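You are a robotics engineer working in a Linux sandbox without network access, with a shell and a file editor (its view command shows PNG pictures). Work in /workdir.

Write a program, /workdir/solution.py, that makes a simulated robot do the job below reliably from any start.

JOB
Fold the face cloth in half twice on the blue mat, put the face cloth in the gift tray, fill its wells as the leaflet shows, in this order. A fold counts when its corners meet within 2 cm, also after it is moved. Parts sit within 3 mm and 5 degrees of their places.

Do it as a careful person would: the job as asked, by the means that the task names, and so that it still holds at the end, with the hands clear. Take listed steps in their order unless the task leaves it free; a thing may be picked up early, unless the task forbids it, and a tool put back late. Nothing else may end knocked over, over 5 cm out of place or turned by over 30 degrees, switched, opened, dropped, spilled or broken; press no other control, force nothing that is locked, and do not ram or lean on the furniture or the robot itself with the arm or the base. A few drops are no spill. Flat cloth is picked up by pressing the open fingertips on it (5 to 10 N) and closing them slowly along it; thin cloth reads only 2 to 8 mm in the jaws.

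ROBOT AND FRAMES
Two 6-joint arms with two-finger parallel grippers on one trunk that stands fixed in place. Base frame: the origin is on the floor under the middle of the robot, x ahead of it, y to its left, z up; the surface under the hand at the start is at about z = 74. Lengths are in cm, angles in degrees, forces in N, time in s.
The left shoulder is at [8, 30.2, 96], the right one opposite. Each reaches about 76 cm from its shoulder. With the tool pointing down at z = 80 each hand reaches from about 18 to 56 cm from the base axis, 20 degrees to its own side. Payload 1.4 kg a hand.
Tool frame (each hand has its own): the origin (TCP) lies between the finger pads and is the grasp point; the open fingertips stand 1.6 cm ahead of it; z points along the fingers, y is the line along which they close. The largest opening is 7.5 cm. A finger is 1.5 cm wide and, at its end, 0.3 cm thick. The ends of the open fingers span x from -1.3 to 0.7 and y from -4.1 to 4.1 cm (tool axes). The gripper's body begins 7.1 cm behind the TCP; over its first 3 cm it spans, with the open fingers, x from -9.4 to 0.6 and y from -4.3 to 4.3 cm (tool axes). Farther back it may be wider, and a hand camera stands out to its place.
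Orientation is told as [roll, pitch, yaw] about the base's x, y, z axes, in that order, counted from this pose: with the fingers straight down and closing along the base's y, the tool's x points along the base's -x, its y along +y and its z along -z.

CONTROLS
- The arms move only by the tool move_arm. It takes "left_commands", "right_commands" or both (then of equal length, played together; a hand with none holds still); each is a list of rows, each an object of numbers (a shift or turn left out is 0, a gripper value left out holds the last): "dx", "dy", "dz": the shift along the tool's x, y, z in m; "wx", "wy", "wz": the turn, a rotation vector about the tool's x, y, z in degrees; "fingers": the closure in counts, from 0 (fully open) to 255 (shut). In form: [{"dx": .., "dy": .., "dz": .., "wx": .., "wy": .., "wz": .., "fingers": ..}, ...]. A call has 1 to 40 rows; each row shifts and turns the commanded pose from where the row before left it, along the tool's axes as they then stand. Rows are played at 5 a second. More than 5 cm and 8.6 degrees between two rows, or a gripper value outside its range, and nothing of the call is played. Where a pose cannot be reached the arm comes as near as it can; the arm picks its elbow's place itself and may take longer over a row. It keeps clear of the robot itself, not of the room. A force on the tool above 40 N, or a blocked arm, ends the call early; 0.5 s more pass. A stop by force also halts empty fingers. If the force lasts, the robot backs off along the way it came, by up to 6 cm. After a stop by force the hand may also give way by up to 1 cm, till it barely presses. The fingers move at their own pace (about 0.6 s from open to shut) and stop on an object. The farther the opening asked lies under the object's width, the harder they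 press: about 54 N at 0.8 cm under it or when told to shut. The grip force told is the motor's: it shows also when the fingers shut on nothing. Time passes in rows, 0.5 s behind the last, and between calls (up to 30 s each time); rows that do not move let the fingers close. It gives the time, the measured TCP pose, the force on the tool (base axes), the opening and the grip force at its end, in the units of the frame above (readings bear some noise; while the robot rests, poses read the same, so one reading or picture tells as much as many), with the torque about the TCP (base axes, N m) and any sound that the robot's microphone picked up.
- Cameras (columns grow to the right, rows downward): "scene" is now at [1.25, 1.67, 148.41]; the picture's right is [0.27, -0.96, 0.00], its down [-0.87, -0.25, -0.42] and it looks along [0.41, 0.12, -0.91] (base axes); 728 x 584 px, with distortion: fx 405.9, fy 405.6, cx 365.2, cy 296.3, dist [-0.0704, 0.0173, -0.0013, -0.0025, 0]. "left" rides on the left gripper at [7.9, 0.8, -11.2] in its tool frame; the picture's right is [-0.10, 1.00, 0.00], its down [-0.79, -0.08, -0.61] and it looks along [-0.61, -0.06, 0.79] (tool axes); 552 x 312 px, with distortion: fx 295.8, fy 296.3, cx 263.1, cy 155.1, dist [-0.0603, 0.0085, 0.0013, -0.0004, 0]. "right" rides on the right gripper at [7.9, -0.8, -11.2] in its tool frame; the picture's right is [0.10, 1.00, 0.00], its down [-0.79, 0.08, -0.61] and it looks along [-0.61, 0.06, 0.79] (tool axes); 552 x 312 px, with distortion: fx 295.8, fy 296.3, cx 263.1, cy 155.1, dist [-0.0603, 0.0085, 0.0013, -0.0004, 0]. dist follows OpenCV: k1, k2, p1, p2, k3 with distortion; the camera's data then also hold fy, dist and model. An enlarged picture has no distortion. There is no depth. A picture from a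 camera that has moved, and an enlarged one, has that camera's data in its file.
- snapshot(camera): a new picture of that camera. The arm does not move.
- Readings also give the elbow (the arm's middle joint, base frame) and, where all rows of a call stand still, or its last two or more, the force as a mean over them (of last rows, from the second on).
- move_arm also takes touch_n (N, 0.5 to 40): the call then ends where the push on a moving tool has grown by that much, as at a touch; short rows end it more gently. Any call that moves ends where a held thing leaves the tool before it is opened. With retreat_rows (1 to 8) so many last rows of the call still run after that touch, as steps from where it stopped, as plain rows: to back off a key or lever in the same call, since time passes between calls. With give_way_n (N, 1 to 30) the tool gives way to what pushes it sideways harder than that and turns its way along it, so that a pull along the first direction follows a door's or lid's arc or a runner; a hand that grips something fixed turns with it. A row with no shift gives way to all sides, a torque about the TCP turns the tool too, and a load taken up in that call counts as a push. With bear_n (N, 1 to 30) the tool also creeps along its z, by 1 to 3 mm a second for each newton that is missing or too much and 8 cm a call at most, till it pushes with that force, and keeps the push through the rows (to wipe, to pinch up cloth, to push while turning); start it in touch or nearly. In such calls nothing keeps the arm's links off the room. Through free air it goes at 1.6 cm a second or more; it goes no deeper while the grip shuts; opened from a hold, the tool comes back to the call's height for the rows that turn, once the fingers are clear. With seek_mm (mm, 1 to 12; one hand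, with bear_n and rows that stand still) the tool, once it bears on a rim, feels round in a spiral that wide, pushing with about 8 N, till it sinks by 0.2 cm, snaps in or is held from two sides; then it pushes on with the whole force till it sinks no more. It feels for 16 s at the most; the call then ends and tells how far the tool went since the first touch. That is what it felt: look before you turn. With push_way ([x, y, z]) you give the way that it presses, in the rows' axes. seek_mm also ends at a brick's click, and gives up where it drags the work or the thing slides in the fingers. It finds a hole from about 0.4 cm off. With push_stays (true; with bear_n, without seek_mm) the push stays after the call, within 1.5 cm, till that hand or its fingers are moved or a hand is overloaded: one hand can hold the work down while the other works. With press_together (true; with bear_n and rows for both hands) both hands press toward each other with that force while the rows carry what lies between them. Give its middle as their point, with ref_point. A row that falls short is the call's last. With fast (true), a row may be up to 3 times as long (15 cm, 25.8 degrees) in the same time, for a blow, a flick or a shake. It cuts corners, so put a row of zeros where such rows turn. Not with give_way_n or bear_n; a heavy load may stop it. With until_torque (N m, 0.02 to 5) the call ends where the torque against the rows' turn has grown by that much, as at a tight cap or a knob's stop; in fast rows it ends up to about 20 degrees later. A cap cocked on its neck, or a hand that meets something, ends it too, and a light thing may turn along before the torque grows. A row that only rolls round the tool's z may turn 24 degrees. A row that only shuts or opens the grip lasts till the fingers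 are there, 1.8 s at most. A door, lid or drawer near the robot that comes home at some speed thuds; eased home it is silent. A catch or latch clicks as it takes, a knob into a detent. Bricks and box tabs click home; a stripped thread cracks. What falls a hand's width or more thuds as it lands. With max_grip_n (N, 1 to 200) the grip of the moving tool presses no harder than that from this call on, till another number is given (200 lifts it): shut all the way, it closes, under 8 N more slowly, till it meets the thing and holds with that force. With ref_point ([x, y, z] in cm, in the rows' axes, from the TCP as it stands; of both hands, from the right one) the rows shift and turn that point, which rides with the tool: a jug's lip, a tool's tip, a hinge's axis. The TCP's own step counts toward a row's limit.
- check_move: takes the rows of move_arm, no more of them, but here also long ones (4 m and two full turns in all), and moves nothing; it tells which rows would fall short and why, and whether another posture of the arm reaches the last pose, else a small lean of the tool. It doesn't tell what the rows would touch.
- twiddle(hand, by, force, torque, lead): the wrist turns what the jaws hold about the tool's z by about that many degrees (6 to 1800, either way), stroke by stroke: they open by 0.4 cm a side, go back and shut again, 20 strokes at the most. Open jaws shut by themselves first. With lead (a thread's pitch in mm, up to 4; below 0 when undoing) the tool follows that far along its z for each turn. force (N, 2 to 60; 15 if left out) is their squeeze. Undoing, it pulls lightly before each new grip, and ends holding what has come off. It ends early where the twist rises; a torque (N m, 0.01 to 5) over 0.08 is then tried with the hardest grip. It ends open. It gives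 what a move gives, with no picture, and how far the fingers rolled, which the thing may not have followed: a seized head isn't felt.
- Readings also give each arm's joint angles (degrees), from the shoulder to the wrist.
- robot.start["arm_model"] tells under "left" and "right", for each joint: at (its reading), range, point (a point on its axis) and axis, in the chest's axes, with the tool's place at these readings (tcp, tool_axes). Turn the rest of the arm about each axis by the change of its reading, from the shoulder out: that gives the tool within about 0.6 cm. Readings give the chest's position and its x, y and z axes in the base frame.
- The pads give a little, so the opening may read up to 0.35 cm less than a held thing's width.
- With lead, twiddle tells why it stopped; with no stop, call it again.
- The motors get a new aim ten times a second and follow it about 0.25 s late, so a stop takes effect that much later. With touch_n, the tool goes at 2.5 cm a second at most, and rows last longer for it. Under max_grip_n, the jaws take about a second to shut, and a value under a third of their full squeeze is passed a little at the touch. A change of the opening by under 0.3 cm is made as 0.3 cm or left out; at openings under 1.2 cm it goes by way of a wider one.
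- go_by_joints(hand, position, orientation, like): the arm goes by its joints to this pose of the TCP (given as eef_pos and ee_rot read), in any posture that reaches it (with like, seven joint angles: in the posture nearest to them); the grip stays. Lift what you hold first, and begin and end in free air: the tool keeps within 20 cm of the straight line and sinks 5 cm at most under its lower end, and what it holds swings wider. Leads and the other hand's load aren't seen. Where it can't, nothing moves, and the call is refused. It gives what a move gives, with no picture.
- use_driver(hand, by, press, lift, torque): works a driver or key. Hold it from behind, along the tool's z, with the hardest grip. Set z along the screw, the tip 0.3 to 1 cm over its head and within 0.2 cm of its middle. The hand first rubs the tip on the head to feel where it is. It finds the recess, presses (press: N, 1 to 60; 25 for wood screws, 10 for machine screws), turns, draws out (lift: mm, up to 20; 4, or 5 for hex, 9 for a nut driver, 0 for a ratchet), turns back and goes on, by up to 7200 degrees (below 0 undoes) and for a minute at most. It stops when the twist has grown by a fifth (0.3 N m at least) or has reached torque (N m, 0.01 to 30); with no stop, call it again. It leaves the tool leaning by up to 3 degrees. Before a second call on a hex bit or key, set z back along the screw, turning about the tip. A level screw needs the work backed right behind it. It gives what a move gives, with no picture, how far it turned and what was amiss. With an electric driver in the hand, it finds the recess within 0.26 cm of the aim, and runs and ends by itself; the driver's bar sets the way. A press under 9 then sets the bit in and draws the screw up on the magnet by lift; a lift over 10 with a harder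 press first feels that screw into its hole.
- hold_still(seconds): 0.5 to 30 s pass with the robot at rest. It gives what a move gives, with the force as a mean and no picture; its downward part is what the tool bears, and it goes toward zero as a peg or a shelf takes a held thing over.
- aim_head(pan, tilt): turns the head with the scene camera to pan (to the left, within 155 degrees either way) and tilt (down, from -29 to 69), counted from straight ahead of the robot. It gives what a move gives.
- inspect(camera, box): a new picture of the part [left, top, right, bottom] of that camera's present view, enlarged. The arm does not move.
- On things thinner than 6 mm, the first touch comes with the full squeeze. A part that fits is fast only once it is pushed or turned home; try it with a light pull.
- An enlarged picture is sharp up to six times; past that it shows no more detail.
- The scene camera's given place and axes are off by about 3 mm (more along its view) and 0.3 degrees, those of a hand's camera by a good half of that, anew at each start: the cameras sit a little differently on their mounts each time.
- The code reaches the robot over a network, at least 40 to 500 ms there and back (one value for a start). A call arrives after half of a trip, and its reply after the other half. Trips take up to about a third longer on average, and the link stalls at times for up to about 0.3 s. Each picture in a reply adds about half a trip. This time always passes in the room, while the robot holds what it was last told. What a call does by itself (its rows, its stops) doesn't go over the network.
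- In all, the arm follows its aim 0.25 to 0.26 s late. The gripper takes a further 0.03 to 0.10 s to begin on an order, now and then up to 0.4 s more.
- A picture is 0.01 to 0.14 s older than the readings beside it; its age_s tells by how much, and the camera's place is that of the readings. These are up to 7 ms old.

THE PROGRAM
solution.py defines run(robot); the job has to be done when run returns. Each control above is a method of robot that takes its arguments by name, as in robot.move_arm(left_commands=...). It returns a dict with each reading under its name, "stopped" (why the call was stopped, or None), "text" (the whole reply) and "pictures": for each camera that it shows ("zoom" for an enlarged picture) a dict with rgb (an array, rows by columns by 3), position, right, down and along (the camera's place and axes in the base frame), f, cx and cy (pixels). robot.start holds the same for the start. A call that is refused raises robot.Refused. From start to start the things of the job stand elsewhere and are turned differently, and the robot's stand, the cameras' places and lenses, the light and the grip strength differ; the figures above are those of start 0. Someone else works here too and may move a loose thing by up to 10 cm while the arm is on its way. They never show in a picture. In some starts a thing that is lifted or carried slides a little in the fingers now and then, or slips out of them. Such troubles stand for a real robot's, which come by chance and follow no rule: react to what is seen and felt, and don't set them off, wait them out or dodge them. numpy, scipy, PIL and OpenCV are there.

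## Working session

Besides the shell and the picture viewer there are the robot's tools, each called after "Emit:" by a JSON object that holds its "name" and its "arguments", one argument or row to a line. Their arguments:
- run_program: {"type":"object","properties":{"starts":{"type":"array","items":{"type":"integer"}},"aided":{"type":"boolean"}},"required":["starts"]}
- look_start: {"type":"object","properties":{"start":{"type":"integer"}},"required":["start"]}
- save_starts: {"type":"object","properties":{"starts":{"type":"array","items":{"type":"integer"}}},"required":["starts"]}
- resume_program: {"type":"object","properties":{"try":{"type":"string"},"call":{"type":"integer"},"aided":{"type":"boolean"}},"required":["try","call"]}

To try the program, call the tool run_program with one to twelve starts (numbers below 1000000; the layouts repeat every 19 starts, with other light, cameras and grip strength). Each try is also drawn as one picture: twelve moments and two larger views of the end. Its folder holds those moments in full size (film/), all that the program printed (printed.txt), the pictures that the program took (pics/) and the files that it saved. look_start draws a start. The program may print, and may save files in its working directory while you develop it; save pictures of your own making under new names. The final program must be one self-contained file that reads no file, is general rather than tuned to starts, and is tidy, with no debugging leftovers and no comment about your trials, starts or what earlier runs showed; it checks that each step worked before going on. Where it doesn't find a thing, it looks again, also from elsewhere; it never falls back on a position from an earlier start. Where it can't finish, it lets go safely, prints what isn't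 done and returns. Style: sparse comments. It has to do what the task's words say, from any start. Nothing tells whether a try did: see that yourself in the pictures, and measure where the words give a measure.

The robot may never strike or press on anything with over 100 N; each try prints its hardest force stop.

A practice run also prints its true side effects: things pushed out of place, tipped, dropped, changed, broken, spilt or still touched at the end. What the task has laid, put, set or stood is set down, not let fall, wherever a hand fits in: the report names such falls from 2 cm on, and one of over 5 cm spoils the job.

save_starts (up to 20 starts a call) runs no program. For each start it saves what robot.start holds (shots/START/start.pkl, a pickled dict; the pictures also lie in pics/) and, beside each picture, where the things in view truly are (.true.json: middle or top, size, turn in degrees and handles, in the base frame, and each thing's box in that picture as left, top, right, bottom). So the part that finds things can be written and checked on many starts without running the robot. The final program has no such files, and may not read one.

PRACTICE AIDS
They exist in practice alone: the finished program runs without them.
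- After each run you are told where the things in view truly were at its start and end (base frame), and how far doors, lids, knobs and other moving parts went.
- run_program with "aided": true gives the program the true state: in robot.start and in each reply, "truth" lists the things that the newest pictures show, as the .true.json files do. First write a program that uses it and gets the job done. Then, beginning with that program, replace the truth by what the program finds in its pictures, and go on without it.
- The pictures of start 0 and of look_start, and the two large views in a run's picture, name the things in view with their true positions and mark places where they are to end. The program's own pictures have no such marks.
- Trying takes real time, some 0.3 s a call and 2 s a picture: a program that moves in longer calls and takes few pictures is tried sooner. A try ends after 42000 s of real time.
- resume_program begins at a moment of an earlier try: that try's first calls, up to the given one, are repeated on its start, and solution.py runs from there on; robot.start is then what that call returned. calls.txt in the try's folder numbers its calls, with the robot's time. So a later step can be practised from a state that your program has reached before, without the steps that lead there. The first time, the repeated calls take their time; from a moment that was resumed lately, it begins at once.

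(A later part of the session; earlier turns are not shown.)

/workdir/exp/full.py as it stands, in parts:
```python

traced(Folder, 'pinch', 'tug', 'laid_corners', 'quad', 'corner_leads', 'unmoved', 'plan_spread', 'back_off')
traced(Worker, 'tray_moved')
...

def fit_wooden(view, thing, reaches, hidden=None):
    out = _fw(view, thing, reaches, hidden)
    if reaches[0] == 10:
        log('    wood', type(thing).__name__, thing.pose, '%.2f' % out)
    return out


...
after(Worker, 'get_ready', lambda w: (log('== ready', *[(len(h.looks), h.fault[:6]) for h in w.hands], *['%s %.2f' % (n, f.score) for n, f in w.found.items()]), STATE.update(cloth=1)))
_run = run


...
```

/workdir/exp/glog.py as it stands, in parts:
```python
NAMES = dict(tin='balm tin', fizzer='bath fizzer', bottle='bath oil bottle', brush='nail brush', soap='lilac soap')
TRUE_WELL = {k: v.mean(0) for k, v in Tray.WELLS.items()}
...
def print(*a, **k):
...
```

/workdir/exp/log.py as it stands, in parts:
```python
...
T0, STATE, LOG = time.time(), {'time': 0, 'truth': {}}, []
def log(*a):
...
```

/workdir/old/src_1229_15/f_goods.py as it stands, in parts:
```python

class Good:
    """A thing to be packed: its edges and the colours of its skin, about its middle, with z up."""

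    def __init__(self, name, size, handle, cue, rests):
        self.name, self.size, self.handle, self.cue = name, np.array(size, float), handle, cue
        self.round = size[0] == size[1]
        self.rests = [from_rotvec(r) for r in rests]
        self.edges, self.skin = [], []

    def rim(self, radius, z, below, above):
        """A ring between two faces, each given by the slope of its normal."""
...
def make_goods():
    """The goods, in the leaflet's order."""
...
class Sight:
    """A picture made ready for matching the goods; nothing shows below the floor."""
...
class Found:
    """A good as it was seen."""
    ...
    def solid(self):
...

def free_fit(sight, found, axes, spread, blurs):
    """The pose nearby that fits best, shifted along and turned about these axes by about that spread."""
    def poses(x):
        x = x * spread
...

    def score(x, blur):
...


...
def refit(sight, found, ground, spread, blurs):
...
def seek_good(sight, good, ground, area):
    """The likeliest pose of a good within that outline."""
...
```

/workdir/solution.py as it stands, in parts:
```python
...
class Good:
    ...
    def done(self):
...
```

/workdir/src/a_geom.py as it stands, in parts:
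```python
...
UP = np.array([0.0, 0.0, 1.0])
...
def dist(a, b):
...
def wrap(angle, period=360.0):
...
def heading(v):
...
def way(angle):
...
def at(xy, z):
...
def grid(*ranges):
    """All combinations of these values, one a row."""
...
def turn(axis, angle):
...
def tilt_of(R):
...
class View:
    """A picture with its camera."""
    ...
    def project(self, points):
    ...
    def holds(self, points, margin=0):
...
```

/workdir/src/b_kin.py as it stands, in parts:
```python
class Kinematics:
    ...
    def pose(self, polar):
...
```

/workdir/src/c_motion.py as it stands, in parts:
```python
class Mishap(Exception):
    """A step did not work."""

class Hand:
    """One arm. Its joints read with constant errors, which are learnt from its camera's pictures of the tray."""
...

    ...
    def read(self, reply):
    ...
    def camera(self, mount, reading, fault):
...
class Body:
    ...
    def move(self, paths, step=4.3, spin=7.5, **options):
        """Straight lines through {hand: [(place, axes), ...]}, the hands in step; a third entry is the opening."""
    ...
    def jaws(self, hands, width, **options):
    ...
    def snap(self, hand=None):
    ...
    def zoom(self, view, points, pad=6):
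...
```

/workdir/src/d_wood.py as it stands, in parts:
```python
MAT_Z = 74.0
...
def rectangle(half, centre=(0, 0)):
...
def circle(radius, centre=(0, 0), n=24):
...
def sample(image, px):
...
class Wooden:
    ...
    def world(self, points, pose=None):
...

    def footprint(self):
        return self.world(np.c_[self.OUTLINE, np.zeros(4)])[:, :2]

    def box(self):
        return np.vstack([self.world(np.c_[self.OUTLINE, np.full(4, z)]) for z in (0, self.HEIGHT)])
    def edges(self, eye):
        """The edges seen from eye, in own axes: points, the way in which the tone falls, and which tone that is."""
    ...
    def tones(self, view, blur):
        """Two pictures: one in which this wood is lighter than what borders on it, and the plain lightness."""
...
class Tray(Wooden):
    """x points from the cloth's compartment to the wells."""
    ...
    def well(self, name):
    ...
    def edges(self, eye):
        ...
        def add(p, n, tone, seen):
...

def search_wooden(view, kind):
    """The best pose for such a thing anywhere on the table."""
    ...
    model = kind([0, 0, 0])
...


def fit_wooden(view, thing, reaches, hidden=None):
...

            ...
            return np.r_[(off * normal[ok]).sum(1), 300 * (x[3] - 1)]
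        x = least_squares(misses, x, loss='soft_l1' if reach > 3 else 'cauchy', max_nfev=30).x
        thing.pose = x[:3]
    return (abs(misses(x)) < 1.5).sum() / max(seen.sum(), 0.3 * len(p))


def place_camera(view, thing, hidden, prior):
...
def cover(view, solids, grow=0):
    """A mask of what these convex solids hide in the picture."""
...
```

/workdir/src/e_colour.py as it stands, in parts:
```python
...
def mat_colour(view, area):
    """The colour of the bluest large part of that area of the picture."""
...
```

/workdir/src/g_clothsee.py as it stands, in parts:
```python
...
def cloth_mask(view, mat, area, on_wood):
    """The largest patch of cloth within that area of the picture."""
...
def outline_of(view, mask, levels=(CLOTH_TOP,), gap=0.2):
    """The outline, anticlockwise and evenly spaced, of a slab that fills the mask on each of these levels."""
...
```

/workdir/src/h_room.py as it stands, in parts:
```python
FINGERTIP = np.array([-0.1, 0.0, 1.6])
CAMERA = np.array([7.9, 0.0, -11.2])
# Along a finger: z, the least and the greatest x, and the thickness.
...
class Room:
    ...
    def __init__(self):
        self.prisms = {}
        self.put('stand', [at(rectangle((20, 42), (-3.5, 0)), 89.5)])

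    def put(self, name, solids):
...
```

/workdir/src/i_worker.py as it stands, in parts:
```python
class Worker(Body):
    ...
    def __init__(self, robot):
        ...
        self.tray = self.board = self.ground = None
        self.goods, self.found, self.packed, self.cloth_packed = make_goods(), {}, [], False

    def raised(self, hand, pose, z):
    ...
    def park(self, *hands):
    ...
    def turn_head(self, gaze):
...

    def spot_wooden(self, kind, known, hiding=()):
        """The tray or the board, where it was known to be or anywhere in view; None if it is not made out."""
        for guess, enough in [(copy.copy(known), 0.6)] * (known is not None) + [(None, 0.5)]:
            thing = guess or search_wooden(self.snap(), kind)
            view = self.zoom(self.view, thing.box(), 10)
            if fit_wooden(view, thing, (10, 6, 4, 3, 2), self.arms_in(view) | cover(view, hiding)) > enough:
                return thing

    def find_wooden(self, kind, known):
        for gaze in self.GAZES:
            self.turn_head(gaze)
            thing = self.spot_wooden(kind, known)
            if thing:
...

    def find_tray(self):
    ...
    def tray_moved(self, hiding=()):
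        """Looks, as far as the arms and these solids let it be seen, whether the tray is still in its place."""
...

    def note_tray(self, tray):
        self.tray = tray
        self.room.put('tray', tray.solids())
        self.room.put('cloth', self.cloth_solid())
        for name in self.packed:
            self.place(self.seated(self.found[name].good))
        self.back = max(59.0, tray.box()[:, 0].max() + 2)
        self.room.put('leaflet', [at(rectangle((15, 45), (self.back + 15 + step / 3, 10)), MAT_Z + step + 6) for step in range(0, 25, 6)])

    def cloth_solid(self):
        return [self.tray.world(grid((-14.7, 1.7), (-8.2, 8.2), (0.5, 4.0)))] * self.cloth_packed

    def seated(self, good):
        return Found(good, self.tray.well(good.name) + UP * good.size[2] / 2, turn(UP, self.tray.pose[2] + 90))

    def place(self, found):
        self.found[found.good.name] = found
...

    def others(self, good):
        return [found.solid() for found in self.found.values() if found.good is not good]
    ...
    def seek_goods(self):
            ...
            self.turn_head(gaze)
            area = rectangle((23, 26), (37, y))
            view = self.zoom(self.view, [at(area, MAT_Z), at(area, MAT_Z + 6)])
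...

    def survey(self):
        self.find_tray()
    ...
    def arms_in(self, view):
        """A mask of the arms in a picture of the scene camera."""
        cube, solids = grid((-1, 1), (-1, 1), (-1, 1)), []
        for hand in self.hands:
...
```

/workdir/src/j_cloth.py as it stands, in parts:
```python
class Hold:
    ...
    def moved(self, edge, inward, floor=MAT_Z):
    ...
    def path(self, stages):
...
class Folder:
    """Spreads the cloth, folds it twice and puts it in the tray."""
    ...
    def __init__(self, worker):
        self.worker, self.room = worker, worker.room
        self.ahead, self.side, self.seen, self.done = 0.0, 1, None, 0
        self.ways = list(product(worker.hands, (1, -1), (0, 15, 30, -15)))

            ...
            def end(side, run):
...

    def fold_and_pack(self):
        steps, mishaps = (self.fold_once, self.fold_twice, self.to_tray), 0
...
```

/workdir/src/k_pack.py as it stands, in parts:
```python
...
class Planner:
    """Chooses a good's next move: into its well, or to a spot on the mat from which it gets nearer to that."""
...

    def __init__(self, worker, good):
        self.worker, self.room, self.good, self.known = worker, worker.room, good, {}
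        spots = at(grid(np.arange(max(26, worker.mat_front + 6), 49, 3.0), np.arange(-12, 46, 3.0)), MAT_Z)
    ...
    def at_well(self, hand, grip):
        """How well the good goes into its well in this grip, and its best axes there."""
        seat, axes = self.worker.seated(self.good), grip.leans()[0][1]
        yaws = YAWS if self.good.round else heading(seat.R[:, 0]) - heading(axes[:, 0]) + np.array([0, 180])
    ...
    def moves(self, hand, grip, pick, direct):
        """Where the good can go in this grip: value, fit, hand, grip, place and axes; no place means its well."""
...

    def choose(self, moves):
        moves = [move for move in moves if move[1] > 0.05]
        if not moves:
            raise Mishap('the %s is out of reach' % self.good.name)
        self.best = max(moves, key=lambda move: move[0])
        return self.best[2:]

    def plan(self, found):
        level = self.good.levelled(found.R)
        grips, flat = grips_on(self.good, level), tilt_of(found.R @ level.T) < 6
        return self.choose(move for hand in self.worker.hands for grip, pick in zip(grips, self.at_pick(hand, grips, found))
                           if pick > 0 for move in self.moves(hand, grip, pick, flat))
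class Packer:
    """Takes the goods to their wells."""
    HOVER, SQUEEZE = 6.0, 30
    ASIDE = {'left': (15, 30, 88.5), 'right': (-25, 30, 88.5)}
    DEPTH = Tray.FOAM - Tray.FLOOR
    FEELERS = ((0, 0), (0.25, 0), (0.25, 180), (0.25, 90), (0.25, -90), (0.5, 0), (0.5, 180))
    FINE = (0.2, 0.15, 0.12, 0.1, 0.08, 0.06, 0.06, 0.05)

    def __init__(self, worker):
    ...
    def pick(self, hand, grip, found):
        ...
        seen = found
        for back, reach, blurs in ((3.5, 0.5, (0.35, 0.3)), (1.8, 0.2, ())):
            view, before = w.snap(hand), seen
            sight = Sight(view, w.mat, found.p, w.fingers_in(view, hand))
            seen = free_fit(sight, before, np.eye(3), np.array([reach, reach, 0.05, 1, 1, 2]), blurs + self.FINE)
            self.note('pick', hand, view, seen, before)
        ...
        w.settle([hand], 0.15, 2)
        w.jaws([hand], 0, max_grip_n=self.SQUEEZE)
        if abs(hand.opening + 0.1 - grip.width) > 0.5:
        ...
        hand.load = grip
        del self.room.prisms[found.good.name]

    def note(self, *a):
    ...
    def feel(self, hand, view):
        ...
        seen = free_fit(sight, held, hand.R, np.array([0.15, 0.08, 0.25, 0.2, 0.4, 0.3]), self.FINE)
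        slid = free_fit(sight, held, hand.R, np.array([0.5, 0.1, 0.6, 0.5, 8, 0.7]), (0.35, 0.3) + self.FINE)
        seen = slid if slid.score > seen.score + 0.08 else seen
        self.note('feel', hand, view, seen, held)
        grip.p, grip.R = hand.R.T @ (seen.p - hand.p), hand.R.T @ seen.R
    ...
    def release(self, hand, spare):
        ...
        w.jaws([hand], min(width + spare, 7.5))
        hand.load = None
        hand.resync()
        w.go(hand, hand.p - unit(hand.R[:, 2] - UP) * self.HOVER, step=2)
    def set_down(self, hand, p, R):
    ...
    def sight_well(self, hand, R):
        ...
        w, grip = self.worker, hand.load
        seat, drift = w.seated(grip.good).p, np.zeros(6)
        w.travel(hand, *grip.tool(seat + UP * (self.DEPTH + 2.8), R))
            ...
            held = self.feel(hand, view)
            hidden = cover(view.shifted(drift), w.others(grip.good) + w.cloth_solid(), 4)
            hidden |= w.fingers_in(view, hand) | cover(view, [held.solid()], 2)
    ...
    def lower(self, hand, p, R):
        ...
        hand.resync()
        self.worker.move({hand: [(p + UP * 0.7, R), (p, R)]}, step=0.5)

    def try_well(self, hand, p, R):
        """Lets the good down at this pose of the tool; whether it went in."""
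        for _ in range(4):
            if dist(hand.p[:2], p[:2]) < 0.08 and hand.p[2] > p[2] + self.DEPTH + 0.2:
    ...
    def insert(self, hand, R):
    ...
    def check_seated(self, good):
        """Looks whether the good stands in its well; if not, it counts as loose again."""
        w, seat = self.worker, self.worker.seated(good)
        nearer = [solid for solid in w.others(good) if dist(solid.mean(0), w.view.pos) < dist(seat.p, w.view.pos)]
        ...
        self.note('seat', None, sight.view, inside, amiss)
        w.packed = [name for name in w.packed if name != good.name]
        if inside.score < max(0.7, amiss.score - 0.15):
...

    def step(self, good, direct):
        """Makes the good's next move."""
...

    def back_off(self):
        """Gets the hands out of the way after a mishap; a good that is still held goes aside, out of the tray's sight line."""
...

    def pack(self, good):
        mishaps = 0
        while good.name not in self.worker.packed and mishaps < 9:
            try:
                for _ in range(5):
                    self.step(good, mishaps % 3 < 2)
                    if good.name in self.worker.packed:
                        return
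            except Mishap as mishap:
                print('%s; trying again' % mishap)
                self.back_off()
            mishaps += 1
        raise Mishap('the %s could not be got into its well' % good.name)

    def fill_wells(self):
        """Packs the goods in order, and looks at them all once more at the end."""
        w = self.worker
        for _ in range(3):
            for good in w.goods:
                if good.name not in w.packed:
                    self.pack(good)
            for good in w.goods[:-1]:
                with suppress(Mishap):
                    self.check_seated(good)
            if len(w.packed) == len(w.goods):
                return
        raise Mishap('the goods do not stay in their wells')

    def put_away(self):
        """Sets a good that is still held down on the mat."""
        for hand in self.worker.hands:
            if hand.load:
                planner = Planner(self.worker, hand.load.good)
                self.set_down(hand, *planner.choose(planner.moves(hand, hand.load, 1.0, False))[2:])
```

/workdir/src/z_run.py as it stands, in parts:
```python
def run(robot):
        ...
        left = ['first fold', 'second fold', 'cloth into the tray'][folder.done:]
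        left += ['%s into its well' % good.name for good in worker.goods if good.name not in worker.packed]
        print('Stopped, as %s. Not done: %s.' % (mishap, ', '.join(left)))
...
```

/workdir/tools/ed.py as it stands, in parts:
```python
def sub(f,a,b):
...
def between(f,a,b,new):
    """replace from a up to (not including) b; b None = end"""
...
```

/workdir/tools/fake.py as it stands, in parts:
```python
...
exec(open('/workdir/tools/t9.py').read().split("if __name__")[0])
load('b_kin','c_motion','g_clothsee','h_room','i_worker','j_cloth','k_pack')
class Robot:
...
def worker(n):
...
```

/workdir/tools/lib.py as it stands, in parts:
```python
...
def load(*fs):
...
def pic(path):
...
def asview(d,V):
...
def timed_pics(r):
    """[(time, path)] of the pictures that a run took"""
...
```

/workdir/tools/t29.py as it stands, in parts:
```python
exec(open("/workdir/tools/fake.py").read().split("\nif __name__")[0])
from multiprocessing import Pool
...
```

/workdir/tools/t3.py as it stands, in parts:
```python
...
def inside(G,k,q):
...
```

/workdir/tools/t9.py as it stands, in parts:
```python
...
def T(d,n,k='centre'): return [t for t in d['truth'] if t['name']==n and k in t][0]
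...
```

```bash
cd /workdir && cat > /tmp/e.py <<'E'
import sys; sys.path.insert(0,'/workdir/tools')
from ed import *
import re
# --- wooden things
between('src/d_wood.py','def search_wooden(','def fit_wooden(','''def search_wooden(view, kind, hidden, known=None):
    """The best pose for such a thing near the known one, or else anywhere on the table."""
    cell, low = 0.5, np.array([5.0, -55.0])
    places = grid(low[0] + cell * np.arange(160), low[1] + cell * np.arange(300)).reshape(160, 300, 2)
    model, px = kind([0, 0, 0]), view.project(at(places, MAT_Z + kind.HEIGHT / 2))
    plan = cv2.GaussianBlur(sample(model.tones(view, 0.8)[..., 0].copy(), px), (0, 0), 1)
    slopes = [np.clip(-4 * np.gradient(plan, axis=a), -0.15, 0.15) * (sample(hidden, px) == 0) for a in (0, 1)]
    p, n, _ = model.edges(np.array([0, 0, 1e3]))
    found = []
    for yaw in np.arange(-90, 90, 3) + (known.pose[2] if known else 0):
        R = turn(UP, yaw)
        cells = np.round((p @ R.T)[:, :2] / cell).astype(int) + 42
        score = -1e3 * (dist(places, known.pose[:2]) > 16) if known else 0
        for a in (0, 1):
            kernel = np.zeros((85, 85), np.float32)
            np.add.at(kernel, tuple(cells.T), (n @ R.T)[:, a])
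            score = score + cv2.filter2D(slopes[a], -1, kernel, borderType=cv2.BORDER_CONSTANT)
        found.append((score.max(), *places.reshape(-1, 2)[score.argmax()], yaw))
    tries = [kind([x, y, yaw + flip]) for _, x, y, yaw in sorted(found)[-4:] for flip in ((0,) if known else (0, 180))]
    return max(tries, key=lambda thing: fit_wooden(view, thing, (5, 4, 3, 2), hidden))


''')
sub('src/d_wood.py','''max_nfev=30).x
        thing.pose = x[:3]
''','''max_nfev=30).x
        if dist(x[:2], thing.pose[:2]) > 5:
            return 0.0
        thing.pose = x[:3]
''')
sub('src/d_wood.py','''    def footprint(self):
        return self.world(np.c_[self.OUTLINE, np.zeros(4)])[:, :2]

''','')
sub('src/h_room.py','''CAMERA = np''','''STAND = at(rectangle((20, 42), (-3.5, 0)), 89.5)
CAMERA = np''')
sub('src/h_room.py',"[at(rectangle((20, 42), (-3.5, 0)), 89.5)])","[STAND])")
between('src/i_worker.py','    def spot_wooden(','    def find_wooden(','''    def spot_wooden(self, kind, known, hiding=()):
        """The tray or the board, where it was known to be or elsewhere in view; None if it is not made out."""
        for thing, enough in [(copy.copy(known), 0.6)] * (known is not None) + [(None, 0.5)]:
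            if thing is None:
                view = self.snap()
                thing = search_wooden(view, kind, self.robot_in(view) | cover(view, hiding), known)
            view = self.zoom(self.view, thing.box(), 10)
            hidden = self.robot_in(view) | cover(view, list(hiding) + (self.contents(thing) if kind is Tray else []))
            if fit_wooden(view, thing, (10, 6, 4, 3, 2), hidden) > enough:
                return thing

''')
between('src/i_worker.py','    def note_tray(','    def place(','''    def note_tray(self, tray):
        self.tray = tray
        self.room.put('tray', tray.solids())
        self.room.put('cloth', self.cloth_solid(tray))
        for good in self.packed:
            self.place(seated(good, tray))
        self.back = max(59.0, tray.box()[:, 0].max() + 2)
        self.room.put('leaflet', [at(rectangle((15, 45), (self.back + 15 + step / 3, 10)), MAT_Z + step + 6) for step in range(0, 25, 6)])

    def cloth_solid(self, tray):
        return [tray.world(grid((-14.7, 1.7), (-8.2, 8.2), (0.5, 4.0)))] * self.cloth_packed

    def contents(self, tray):
        return self.cloth_solid(tray) + [seated(good, tray).solid() for good in self.packed]

''')
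between('src/i_worker.py','    def others(','    def survey(','''    def lose(self, good, near):
        """Forgets where a good is; the search for it begins near there."""
        self.found.pop(good.name, None)
        self.room.put(good.name, [])
        self.trail = near[1]

    def doubt(self, found):
        self.doubts.append(found)
        self.lose(found.good, found.p)

    def others(self, good):
        return [found.solid() for found in self.found.values() if found.good is not good]

    def sight(self, view, near, hiding=(), floor=0.0):
        return Sight(view, self.mat, near, self.robot_in(view) | cover(view, hiding), floor)

    def follow_goods(self):
        """Fits the loose goods anew where they were, and forgets those that have gone."""
        known = [found for found in self.found.values() if found.good not in self.packed]
        if known:
            points = np.vstack([found.solid() for found in known])
            sight = self.sight(self.zoom(self.view, points, 12), points.mean(0))
        for before in known:
            found = refit(sight, before, self.ground, (0.3, 0.3, 3, 3, 3), (0.2, 0.15, 0.1, 0.08, 0.08))
            self.place(found)
            if found.score < max(0.7, 0.8 * before.score):
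                self.lose(found.good, found.p)

    def search(self, goods, area, hiding=()):
        """The likeliest poses of these goods in that part of the table."""
        view = self.zoom(self.view, [at(area, MAT_Z), at(area, MAT_Z + 6)])
        sight = self.sight(view, at(area.mean(0), MAT_Z), self.others(None) + list(hiding))
        return [found for found in (seek_good(sight, good, self.ground, area) for good in goods) if found]

    def seek_goods(self):
        """Searches the mat, part by part, and then the tray for the goods whose places are not known."""
        def lost():
            return [good for good in self.goods if good.name not in self.found]
        strips = [(self.trail, 0.0)] + [(y, 0.1) for y in (52, 14, -22) if abs(y - self.trail) > 8]
        parts = [(rectangle((25, 26), (37, y)), [self.tray.box()], odds) for y, odds in strips] + [(self.tray.box()[:4, :2], [], 0.2)]
        options = []
        for gaze, (area, hiding, odds) in product(self.GAZES, parts):
            if not lost():
                break
            self.turn_head(gaze)
            for found in self.search(lost(), area, hiding):
                doubts = sum(doubt.good is found.good and dist(doubt.p, found.p) < 2.5 for doubt in self.doubts)
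                options.append((found.score - odds - 0.12 * doubts, found))
            enough = 1.03 if hiding else 0.8 if gaze != self.GAZES[-1] else 0.5
            for worth, found in sorted(options, key=lambda option: -option[0]):
                if worth > enough and found.good in lost():
                    self.place(found)
        self.turn_head(self.GAZES[0])

    def close_look(self, found):
        """The good's pose from an enlarged picture, whichever way up it lies."""
        sight, good = self.sight(self.zoom(self.view, found.solid(), 12), found.p), found.good
        other = seek_good(sight, good, self.ground, circle(2.5, found.p[:2]))
        fits = [refit(sight, one, self.ground, (0.2, 0.2, 3, 6, 6), FINE) for one in (found, other) if one]
        self.place(fits[-1] if fits[-1].score > fits[0].score + 0.04 else fits[0])
        return self.found[good.name]

''')
sub('src/i_worker.py',"self.goods, self.found, self.packed, self.cloth_packed = make_goods(), {}, [], False","self.goods, self.found, self.packed, self.cloth_packed = make_goods(), {}, [], False\n        self.doubts, self.trail = [], 52")
sub('src/i_worker.py','''"""A mask of the arms in a picture of the scene camera."""
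        cube, solids = grid((-1, 1), (-1, 1), (-1, 1)), []''','''"""A mask of the arms and their stand in a picture of the scene camera."""
        cube, solids = grid((-1, 1), (-1, 1), (-1, 1)), [STAND]''')
sub('src/f_goods.py','''def free_fit(''','''def seated(good, tray):
    return Found(good, tray.well(good.name) + UP * good.size[2] / 2, turn(UP, tray.pose[2] + 90))


def free_fit(''')
sub('src/f_goods.py','''

class Good:''','''

COARSE, FINE = (0.35, 0.3), (0.2, 0.15, 0.12, 0.1, 0.08, 0.06, 0.06, 0.05)


class Good:''')
for f in ('i_worker','j_cloth','k_pack'):
    s=open('/workdir/src/%s.py'%f).read()
    s=s.replace('arms_in','robot_in').replace('self.FINE','FINE').replace('(0.35, 0.3)','COARSE').replace('w.cloth_solid()','w.cloth_solid(w.tray)')
    s=s.replace('self.worker.seated(self.good)','seated(self.good, self.worker.tray)').replace('w.seated(grip.good)','seated(grip.good, w.tray)').replace('self.worker.seated(good)','seated(good, self.worker.tray)')
    open('/workdir/src/%s.py'%f,'w').write(s)
# --- packer
sub('src/k_pack.py',"    FINE = (0.2, 0.15, 0.12, 0.1, 0.08, 0.06, 0.06, 0.05)\n","")
sub('src/k_pack.py',"HOVER, SQUEEZE = 6.0, 30","HOVER = 6.0")
sub('src/k_pack.py',"FEELERS = ((0, 0), (0.25, 0), (0.25, 180), (0.25, 90), (0.25, -90), (0.5, 0), (0.5, 180))","FEELERS = ((0, 0), (0.3, 180), (0.3, 0), (0.25, 90), (0.25, -90))")
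sub('src/k_pack.py',"max_grip_n=self.SQUEEZE","max_grip_n=30 if found.good.round else 48")
sub('src/k_pack.py',"        del self.room.prisms[found.good.name]\n","        w.lose(found.good, p)\n")
between('src/k_pack.py',"        slid = free_fit(","        self.note('feel'","")
sub('src/k_pack.py','''step=0.5)

    def try_well''','''step=0.5)
        if dist(hand.p, p) > 1.5:
            raise Mishap('the well is out of reach')

    def try_well''')
between('src/k_pack.py',"        w.packed = [name for","    def step(",'''        w.packed = [other for other in w.packed if other is not good]
        if inside.score < max(0.7, amiss.score - 0.15):
            w.lose(good, seat.p)
            raise Mishap('the %s does not sit in its well' % good.name)
        w.packed.append(good)
        w.place(seat)

''')
between('src/k_pack.py',"    def step(","    def back_off(",'''    def take(self, good):
        """Picks the good up; gives the hand, and the place and axes that it is to go to."""
        w = self.worker
        w.survey()
        if good.name not in w.found:
            raise Mishap('the %s is not to be seen' % good.name)
        found = w.close_look(w.found[good.name])
        try:
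            hand, grip, p, R = Planner(w, good).plan(found)
            self.pick(hand, grip, found)
        except Mishap:
            w.doubt(found)
            raise
        return hand, p, R

    def onward(self, hand, direct):
        planner = Planner(self.worker, hand.load.good)
        return planner.choose(planner.moves(hand, hand.load, 1.0, direct))[2:]

    def step(self, good):
        """Makes the good's next move. One that did not go in is set down for a new grip, unless the tray was moved."""
        w = self.worker
        hand = next((hand for hand in w.hands if hand.load), None)
        hand, p, R = (hand, *self.onward(hand, w.tray_moved())) if hand else self.take(good)
        if p is not None:
            self.set_down(hand, p, R)
            return w.park(hand)
        self.insert(hand, R)
        w.park(hand)
        w.find_tray()
        self.check_seated(good)

''')
sub('src/k_pack.py','''                hand.load = None
                w.jaws([hand], min(7.5''','''                if hand.load:
                    w.lose(hand.load.good, hand.p)
                hand.load = None
                w.jaws([hand], min(7.5''')
between('src/k_pack.py',"    def pack(",None,'''    def pack(self, good):
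        for _ in range(14):
            try:
                self.step(good)
            except Mishap as mishap:
                print('%s; trying again' % mishap)
                self.back_off()
            if good in self.worker.packed:
                return
        raise Mishap('the %s could not be got into its well' % good.name)

    def fill_wells(self):
        """Packs the goods in order, and looks at them all once more at the end."""
        w = self.worker
        for _ in range(3):
            for good in w.goods:
                if good not in w.packed:
                    self.pack(good)
            for good in w.goods[:-1]:
                with suppress(Mishap):
                    self.check_seated(good)
            if len(w.packed) == len(w.goods):
                return
        raise Mishap('the goods do not stay in their wells')

    def put_away(self):
        """Sets a good that is still held down on the mat."""
        for hand in self.worker.hands:
            if hand.load:
                self.set_down(hand, *self.onward(hand, False))
''')
sub('src/z_run.py',"if good.name not in worker.packed","if good not in worker.packed")
E
python3 /tmp/e.py; grep -n "footprint\|\.seated\|packed" src/*.py exp/full.py exp/glog.py tools/t48.py tools/t29.py | cut -c1-170
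```

```text
src/f_goods.py:7:    """A thing to be packed: its edges and the colours of its skin, about its middle, with z up."""
src/f_goods.py:208:    def __init__(self, board, tray, cloth_packed):
src/f_goods.py:209:        compartment = tray.HEIGHT + 0.4 if cloth_packed else tray.FLOOR
src/i_worker.py:13:        self.goods, self.found, self.packed, self.cloth_packed = make_goods(), {}, [], False
src/i_worker.py:118:        for good in self.packed:
src/i_worker.py:124:        return [tray.world(grid((-14.7, 1.7), (-8.2, 8.2), (0.5, 4.0)))] * self.cloth_packed
src/i_worker.py:127:        return self.cloth_solid(tray) + [seated(good, tray).solid() for good in self.packed]
src/i_worker.py:151:        known = [found for found in self.found.values() if found.good not in self.packed]
src/i_worker.py:199:        self.ground = Ground(self.board, self.tray, self.cloth_packed)
src/j_cloth.py:403:        w.cloth_packed = True
src/k_pack.py:254:        w.packed = [other for other in w.packed if other is not good]
src/k_pack.py:258:        w.packed.append(good)
src/k_pack.py:316:            if good in self.worker.packed:
src/k_pack.py:325:                if good not in w.packed:
src/k_pack.py:330:            if len(w.packed) == len(w.goods):
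src/z_run.py:13:        left += ['%s into its well' % good.name for good in worker.goods if good not in worker.packed]
exp/glog.py:18:        seat = self.worker.seated(seen.good)
tools/t48.py:5:    w=worker(n);t=time.time();w.cloth_packed=True;w.note_tray(w.tray);out=['%2d'%n];tr=0
tools/t48.py:13:            goal=grip.tool(p+UP*1.5,R) if p is not None else grip.tool(w.seated(g).p+UP*4,R)
tools/t48.py:19:        w.place(w.seated(g));w.packed.append(g.name);out.append('%-14s'%o)
tools/t29.py:4:    w=worker(n);t=time.time();w.cloth_packed=True;w.note_tray(w.tray);out=['%2d'%n]
tools/t29.py:14:        w.place(w.seated(g));w.packed.append(g.name);out.append(o)
```

```bash
cd /workdir && cat > /tmp/e.py <<'E'
import sys; sys.path.insert(0,'/workdir/tools')
from ed import *
sub('src/i_worker.py','rectangle((25, 26), (37, y))','rectangle((23, 26), (37, y))')
sub('src/i_worker.py','circle(2.5, found.p[:2])','circle(4, found.p[:2])')
sub('src/k_pack.py','''    def __init__(self, worker, good):
        self.worker, self.room, self.good, self.known = worker, worker.room, good, {}''','''    def __init__(self, worker, good, failed=()):
        self.worker, self.room, self.good, self.failed, self.known = worker, worker.room, good, failed, {}''')
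between('src/k_pack.py','    def choose(','    def plan(','''    def choose(self, moves):
        def worth(move):
            value, _, hand, grip = move[:4]
            return value - 0.3 * sum(hand is h and grip.width == g.width and abs(grip.lean - g.lean) <= 10 for h, g in self.failed)
        moves = [move for move in moves if move[1] > 0.05]
        if not moves:
            raise Mishap('the %s is out of reach' % self.good.name)
        self.best = max(moves, key=worth)
        return self.best[2:]

''')
sub('src/k_pack.py','''        self.worker, self.room = worker, worker.room

    def pick''','''        self.worker, self.room, self.failed = worker, worker.room, []

    def pick''')
between('src/k_pack.py',"    def take(","    def back_off(",'''    def onward(self, hand, direct):
        planner = Planner(self.worker, hand.load.good)
        return planner.choose(planner.moves(hand, hand.load, 1.0, direct))[2:]

    def deliver(self, hand, p, R):
        w, grip = self.worker, hand.load
        if p is not None:
            self.set_down(hand, p, R)
            return w.park(hand)
        self.failed.append((hand, grip))
        self.insert(hand, R)
        w.park(hand)
        w.find_tray()
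        self.check_seated(grip.good)

    def step(self, good):
        """Makes the good's next move. One that did not go in is set down for a new grip, unless the tray was moved."""
        w = self.worker
        for hand in w.hands:
            if hand.load:
                return self.deliver(hand, *self.onward(hand, w.tray_moved()))
        w.survey()
        if good.name not in w.found:
            raise Mishap('the %s is not to be seen' % good.name)
        found = w.close_look(w.found[good.name])
        if dist(found.p, seated(good, w.tray).p) < 0.4 and tilt_of(found.R) < 8:
            return w.packed.append(good)
        try:
            hand, grip, p, R = Planner(w, good, self.failed).plan(found)
            self.failed.append((hand, grip))
            self.pick(hand, grip, found)
            self.failed.pop()
        except Mishap:
            w.doubt(found)
            raise
        self.deliver(hand, p, R)

''')
between('src/k_pack.py',"    def pack(","    def fill_wells(",'''    def pack(self, good):
        self.failed = []
        persist(lambda: self.step(good), self.back_off, lambda: good in self.worker.packed, 14)

''')
sub('src/c_motion.py','''class Hand:''','''def persist(step, back_off, done, most):
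    """Repeats a step until the work is done, and backs off after each mishap."""
    mishap = None
    for _ in range(most):
        try:
            if mishap:
                print('Trying again, as %s.' % mishap)
                back_off()
            mishap = None
            step()
        except Mishap as raised:
            mishap = raised
        if done():
            return
    raise mishap or Mishap('the tries ran out')


class Hand:''')
between('src/j_cloth.py',"    def fold_and_pack(",None,'''    def step(self):
        self.worker.survey()
        (self.fold_once, self.fold_twice, self.to_tray)[self.done]()
        self.done += 1

    def fold_and_pack(self):
        persist(self.step, self.back_off, lambda: self.done == 3, 10)
''')
sub('exp/glog.py',"self.worker.seated(seen.good)","seated(seen.good, self.worker.tray)")
sub('exp/full.py',"'pinch', 'tug', 'laid_corners'","'pinch', 'plan_drag', 'laid_corners'")
sub('exp/full.py',"_run = run\n",'''_sighted = Folder.sighted


def sighted(self, hold, height):
    out = _sighted(self, hold, height)
    log('    sighted', hold.hand.name, 'none' if out is hold else '%.2f' % ((out.edge - hold.edge) @ -way(hold.inward)), hold.edge, '%.0f' % hold.inward, 'lean', hold.lean)
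    return out


Folder.sighted = sighted
_bear = Packer.bear


def bear(self, hand, force, rows, **k):
    g = hand.load.good
    if force == 5 and NAMES[g.name] in STATE['truth']:
        t, tr = STATE['truth'][NAMES[g.name]], STATE['truth']['gift tray']
        off = np.array(t['centre']) - tr['centre'] - turn(UP, tr['yaw'] + 90) @ at(TRUE_WELL[g.name], 0)
        log('    AIM', g.name, hand.name, 'lean', hand.load.lean, 'w', hand.load.width, (10 * off @ turn(UP, heading(-hand.R[:, 0]))).round()[:2])
    return _bear(self, hand, force, rows, **k)


Packer.bear = bear
_run = run
''')
for f in ('tools/t48.py','tools/t29.py'):
    s=open('/workdir/'+f).read().replace('w.seated(g)','seated(g,w.tray)').replace('w.packed.append(g.name)','w.packed.append(g)');open('/workdir/'+f,'w').write(s)
E
python3 /tmp/e.py; tools/full.sh; cat > tools/t49.py <<'E'
"""offline: close_look on saved pictures (survey zooms and seated checks), and the tray search in a filled tray"""
exec(open("/workdir/tools/fake.py").read().split("\nif __name__")[0])
from lib import timed_pics,pic
w=worker(2);tp=timed_pics('026_start59')
sc=[f for t,f in tp if 'scene' in f][-1];v=View(pic(sc));w.view=v
for known in (Tray([33.3,1.6,15]),Tray([22,-12,-20]),None):
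    t0=time.time();t=search_wooden(v,Tray,w.robot_in(v),known);print(t.pose,time.time()-t0)
w.cloth_packed=True;w.packed=list(w.goods)
for t,f in tp[-14:]:
    if 'zoom' in f:
        z=View(pic(f));tr=Tray([29.4,-5.3,4.3])
        if z.holds(tr.box()).mean()>.6: print(f[-13:],fit_wooden(z,tr,(10,6,4,3,2),w.robot_in(z)|cover(z,w.contents(tr))),tr.pose)
E
python3 tools/t49.py
```

```text
2406 solution.py
[29.6 -5.4  4.4] 0.8453457355499268
[29.6 -5.4  4.4] 0.838564395904541
[ 30.6  63.1 185.3] 0.9795403480529785
/787_zoom.png 0.8529411764705882 [29.4 -5.4  4.3]
/792_zoom.png 0.874439461883408 [29.2 -5.3  4.3]
/797_zoom.png 0.8656716417910447 [29.5 -5.5  4.3]
/804_zoom.png 0.8620689655172413 [29.4 -5.5  4.4]
```

```bash
cd /workdir && cat tools/t43.py | head -30; cat > tools/t50.py <<'E'
"""offline: first search of tray and board, close_look on the survey zooms"""
exec(open("/workdir/tools/fake.py").read().split("\nif __name__")[0])
from multiprocessing import Pool
def job(n):
    w=worker(n);d=w.d;v=asview(d['scene'],View);o=['%2d'%n]
    for k,K in enumerate((Tray,Board)):
        t=search_wooden(v,K,w.robot_in(v));o.append('%.1f/%.0f'%(dist(t.pose[:2],d['wood'][k][:2]),wrap(t.pose[2]-d['wood'][k][2],360-180*k)))
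    off=at(w.board.pose[:2]-T(d,'goods board')['centre'][:2],0)
    for g in w.goods:
        if NAMES[g.name] in d:
            w.zoom=lambda *a:asview(d[NAMES[g.name]],View);t=T(d,NAMES[g.name]);t0=time.process_time()
            f=w.close_look(w.found[g.name]);o.append('%s e%.0f t%d/%d %.2f %.0fs'%(g.name[:2],10*dist(f.p-off,t['centre']),tilt_of(f.R),t['tilt'],f.score,time.process_time()-t0))
    return ' | '.join(o)
for r in Pool(2).imap(job,eval(sys.argv[1])): print(r,flush=True)
E
timeout 570 python3 tools/t50.py 'range(19)'
```

```text
exec(open('/workdir/tools/t9.py').read().split("if __name__")[0]); load('g_clothsee')
import re,ast
C=lambda l:(lambda m:np.array(ast.literal_eval(m.group(0))) if m else None)(re.search(r'\[\[[-\d.,\[\]]+\]\]',l))
for r in sys.argv[1:]:
    L=open(f'runs/{r}/log.txt').read().split('\n')
    for i,l in enumerate(L):
        if '< plan_spread' in l:
            m=re.search(r'array\(\[([-\d. ,]+)\]\), np.float64\(([-\d.]+)\)',l);o=np.array([float(x) for x in m[1].split(',')]);a=float(m[2]);M=turn(UP,a)[:2,:2]
        if '> laid_corners' in l:
            k=max(j for j in range(i) if '> tray_moved' in L[j]);h=C(L[k-1]);c=C(L[i-1])
            seen=np.array([[float(x) for x in p.split()] for p in re.findall(r'\[([-\d. ]+)\]',L[i+1])])
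            t=float(l.split('/')[0]);ps=[f for x,f in timed_pics(r) if abs(x-t-.5)<1.3 and 'zoom' in f]
            s=''
            if ps and len(seen):
                v=View(pic(ps[0]));v0=View(pic(sorted(glob.glob(f'runs/{r}/pics/*scene.png'))[1]));mat=mat_colour(v0,cover(v0,[at(rectangle((18,35),(42,20)),74)]))
                cl,mt=cloth_and_mat(v,mat);out=-way(heading(seen[1]-seen[0])-90)
                runs,steps=np.linspace(.05,.95,10),np.arange(-2,2,.05)
                px=v.project(at(seen[0]+runs[:,None,None]*(seen[1]-seen[0])+steps[:,None]*out[:2],74.6))
                s=(sample(cl.astype(np.float32),px)>.4).sum(1)*.05-2
            print(r[4:],'hang',((h[[1,0],:2]-o)@M)[:,0],h[[1,0],2]-74,'laid',((c[[1,0],:2]-o)@M)[:,0],'seen',((seen-o)@M)[:,0] if len(seen) else L[i+1],s)
 0 | 0.0/-0 | 0.1/0 | ti e1 t0/0 1.37 1s | fi e0 t0/0 1.38 1s | bo e1 t0/0 1.26 2s | br e2 t7/8 1.15 2s | so e1 t0/0 1.21 1s
 1 | 0.1/-0 | 0.2/-0 | ti e0 t0/0 1.34 1s | fi e1 t0/0 1.39 1s | bo e1 t0/0 1.19 1s | br e2 t11/10 1.25 1s | so e0 t0/0 1.24 2s
 2 | 0.1/-0 | 0.1/0 | ti e1 t0/0 1.35 1s | fi e1 t0/0 1.34 1s | bo e1 t0/0 1.32 2s | br e1 t0/0 1.25 2s | so e1 t0/0 1.23 1s
 3 | 0.1/-0 | 0.1/0 | ti e1 t20/21 1.34 1s | fi e1 t17/20 1.37 1s | bo e1 t0/0 1.21 1s | br e1 t0/0 1.29 1s | so e1 t0/0 1.25 2s
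 4 | 0.1/0 | 0.1/0 | ti e4 t0/0 1.36 1s | fi e1 t0/0 1.37 1s | bo e3 t0/0 1.19 1s | br e1 t0/0 1.18 2s | so e1 t0/0 1.14 1s
 5 | 0.1/-0 | 0.1/0 | ti e2 t0/0 1.37 1s | fi e1 t18/19 1.36 1s | bo e2 t0/0 1.24 1s | br e2 t0/0 1.16 1s | so e1 t0/0 1.16 1s
 6 | 0.1/-0 | 0.2/0 | ti e1 t0/0 1.38 1s | fi e1 t0/0 1.38 1s | bo e2 t0/0 1.19 1s | br e1 t0/0 1.24 1s | so e0 t0/0 1.12 1s
 7 | 0.1/-0 | 0.1/-0 | ti e0 t0/0 1.32 1s | fi e1 t18/21 1.34 1s | bo e1 t0/0 1.28 1s | br e4 t25/10 1.10 2s | so e1 t0/0 1.12 2s
 8 | 0.1/-0 | 0.2/-0 | ti e2 t0/0 1.22 1s | fi e1 t27/32 1.11 1s | bo e1 t0/0 1.22 1s | br e2 t8/9 1.16 1s | so e2 t12/13 1.04 1s
 9 | 0.1/0 | 0.1/0 | ti e2 t0/0 1.34 1s | fi e1 t19/21 1.33 1s | bo e1 t0/0 1.33 1s | br e1 t0/0 1.31 1s | so e3 t11/13 1.25 1s
10 | 0.1/-0 | 0.2/0 | ti e1 t0/0 1.36 1s | fi e0 t0/0 1.35 1s | bo e0 t0/0 1.31 1s | br e2 t11/10 1.15 2s | so e1 t0/0 1.11 1s
11 | 0.1/0 | 0.2/0 | ti e2 t0/0 1.33 1s | fi e1 t0/0 1.35 1s | bo e1 t0/0 1.30 1s | br e1 t0/0 1.25 2s | so e1 t0/0 1.18 2s
12 | 0.1/-0 | 0.2/0 | ti e2 t0/0 1.35 1s | fi e1 t22/23 1.34 1s | bo e0 t0/0 1.33 1s | br e1 t0/0 1.21 1s | so e1 t0/0 1.11 1s
13 | 0.1/-0 | 0.1/0 | ti e2 t0/0 1.35 1s | fi e2 t0/0 1.37 1s | bo e1 t90/90 1.03 1s | br e2 t0/0 1.15 1s | so e1 t90/90 1.31 1s
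14 | 0.1/-0 | 0.1/-0 | ti e1 t14/16 1.36 1s | fi e1 t0/0 1.37 1s | bo e0 t0/0 1.23 2s | br e2 t7/9 1.20 1s | so e1 t90/90 1.24 2s
15 | 0.1/-0 | 0.2/0 | ti e1 t0/0 1.20 1s | fi e0 t0/0 1.21 1s | bo e2 t0/0 1.22 1s | br e2 t0/0 1.29 2s | so e1 t0/0 1.11 1s
16 | 0.1/-0 | 0.1/0 | ti e1 t0/0 1.36 1s | fi e1 t0/0 1.37 1s | bo e1 t0/0 1.24 1s | br e2 t9/9 1.22 1s | so e1 t0/0 1.22 1s
17 | 0.1/-0 | 0.1/0 | ti e1 t0/0 1.37 1s | fi e2 t19/23 1.32 1s | bo e1 t0/0 1.21 1s | br e1 t0/0 1.25 1s | so e0 t0/0 1.35 1s
18 | 0.1/-0 | 0.1/0 | ti e0 t15/17 1.34 1s | fi e1 t23/24 1.36 1s | bo e0 t0/0 1.20 1s | br e1 t0/0 1.27 2s | so e2 t13/14 1.32 1s
```

```bash
cd /workdir && cat > tools/t51.py <<'E'
"""offline: straightness of the laid near edge"""
exec(open("/workdir/tools/fake.py").read().split("\nif __name__")[0])
import re
for r in sys.argv[1:]:
    L=open(f'runs/{r}/log.txt').read().split('\n');tp=timed_pics(r)
    v0=View(pic([f for t,f in tp if 'scene' in f][0]));mat=mat_colour(v0,cover(v0,[at(rectangle((18,35),(42,20)),74)]))
    for i,l in enumerate(L):
        if '> laid_corners' in l:
            seen=np.array([[float(x) for x in p.split()] for p in re.findall(r'\[([-\d. ]+)\]',L[i+1])])
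            t=float(l.split('/')[0]);ps=[f for x,f in tp if abs(x-t-.5)<1.3 and 'zoom' in f]
            if ps and len(seen):
                v=View(pic(ps[0]));a=heading(seen[1]-seen[0])-90
                area=seen.mean(0)+rectangle((8,18),(2,0))@turn(UP,a)[:2,:2].T
                outline=outline_of(v,cloth_mask(v,mat,cover(v,[at(area,74)]),False))
                run,off=((outline-seen.mean(0))@turn(UP,a+90)[:2,:2]).T
                k=(abs(run)<12.5)&(off>-4)
                print(r[4:],'%.2f'%np.ptp(off[k]),'%.2f %.2f'%(off[k].min(),off[k].max()),'len %.1f'%dist(*seen))
E
python3 tools/t51.py $(cd runs; ls -d 02[678]*)
```

```text
start57 0.33 -0.04 0.29 len 27.6
start58 0.33 -0.09 0.25 len 27.5
start59 0.37 -0.04 0.34 len 27.6
start60 0.24 -0.06 0.18 len 27.5
start61 0.34 -0.23 0.12 len 27.2
start62 0.21 -0.03 0.18 len 27.2
start63 0.17 -0.03 0.14 len 27.2
start64 0.29 -0.16 0.13 len 27.6
start65 0.33 -0.00 0.33 len 27.4
start66 0.46 -0.04 0.42 len 27.5
start67 0.26 -0.01 0.25 len 27.4
start68 0.33 0.06 0.39 len 27.5
start69 0.46 -0.04 0.43 len 27.4
start70 0.25 -0.18 0.07 len 27.5
start71 0.36 0.00 0.36 len 27.6
start73 0.31 0.04 0.35 len 27.5
start74 0.42 -0.01 0.41 len 27.3
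start75 0.29 -0.11 0.18 len 27.4
start76 0.28 -0.08 0.19 len 27.4
start77 0.24 -0.09 0.16 len 27.5
start78 0.35 -0.02 0.33 len 27.5
start79 0.36 -0.03 0.33 len 27.5
start80 1.17 -0.63 0.54 len 27.9
```

```bash
cd /workdir && python3 -m pyflakes solution.py
```

```text
python3.13: No module named pyflakes
```

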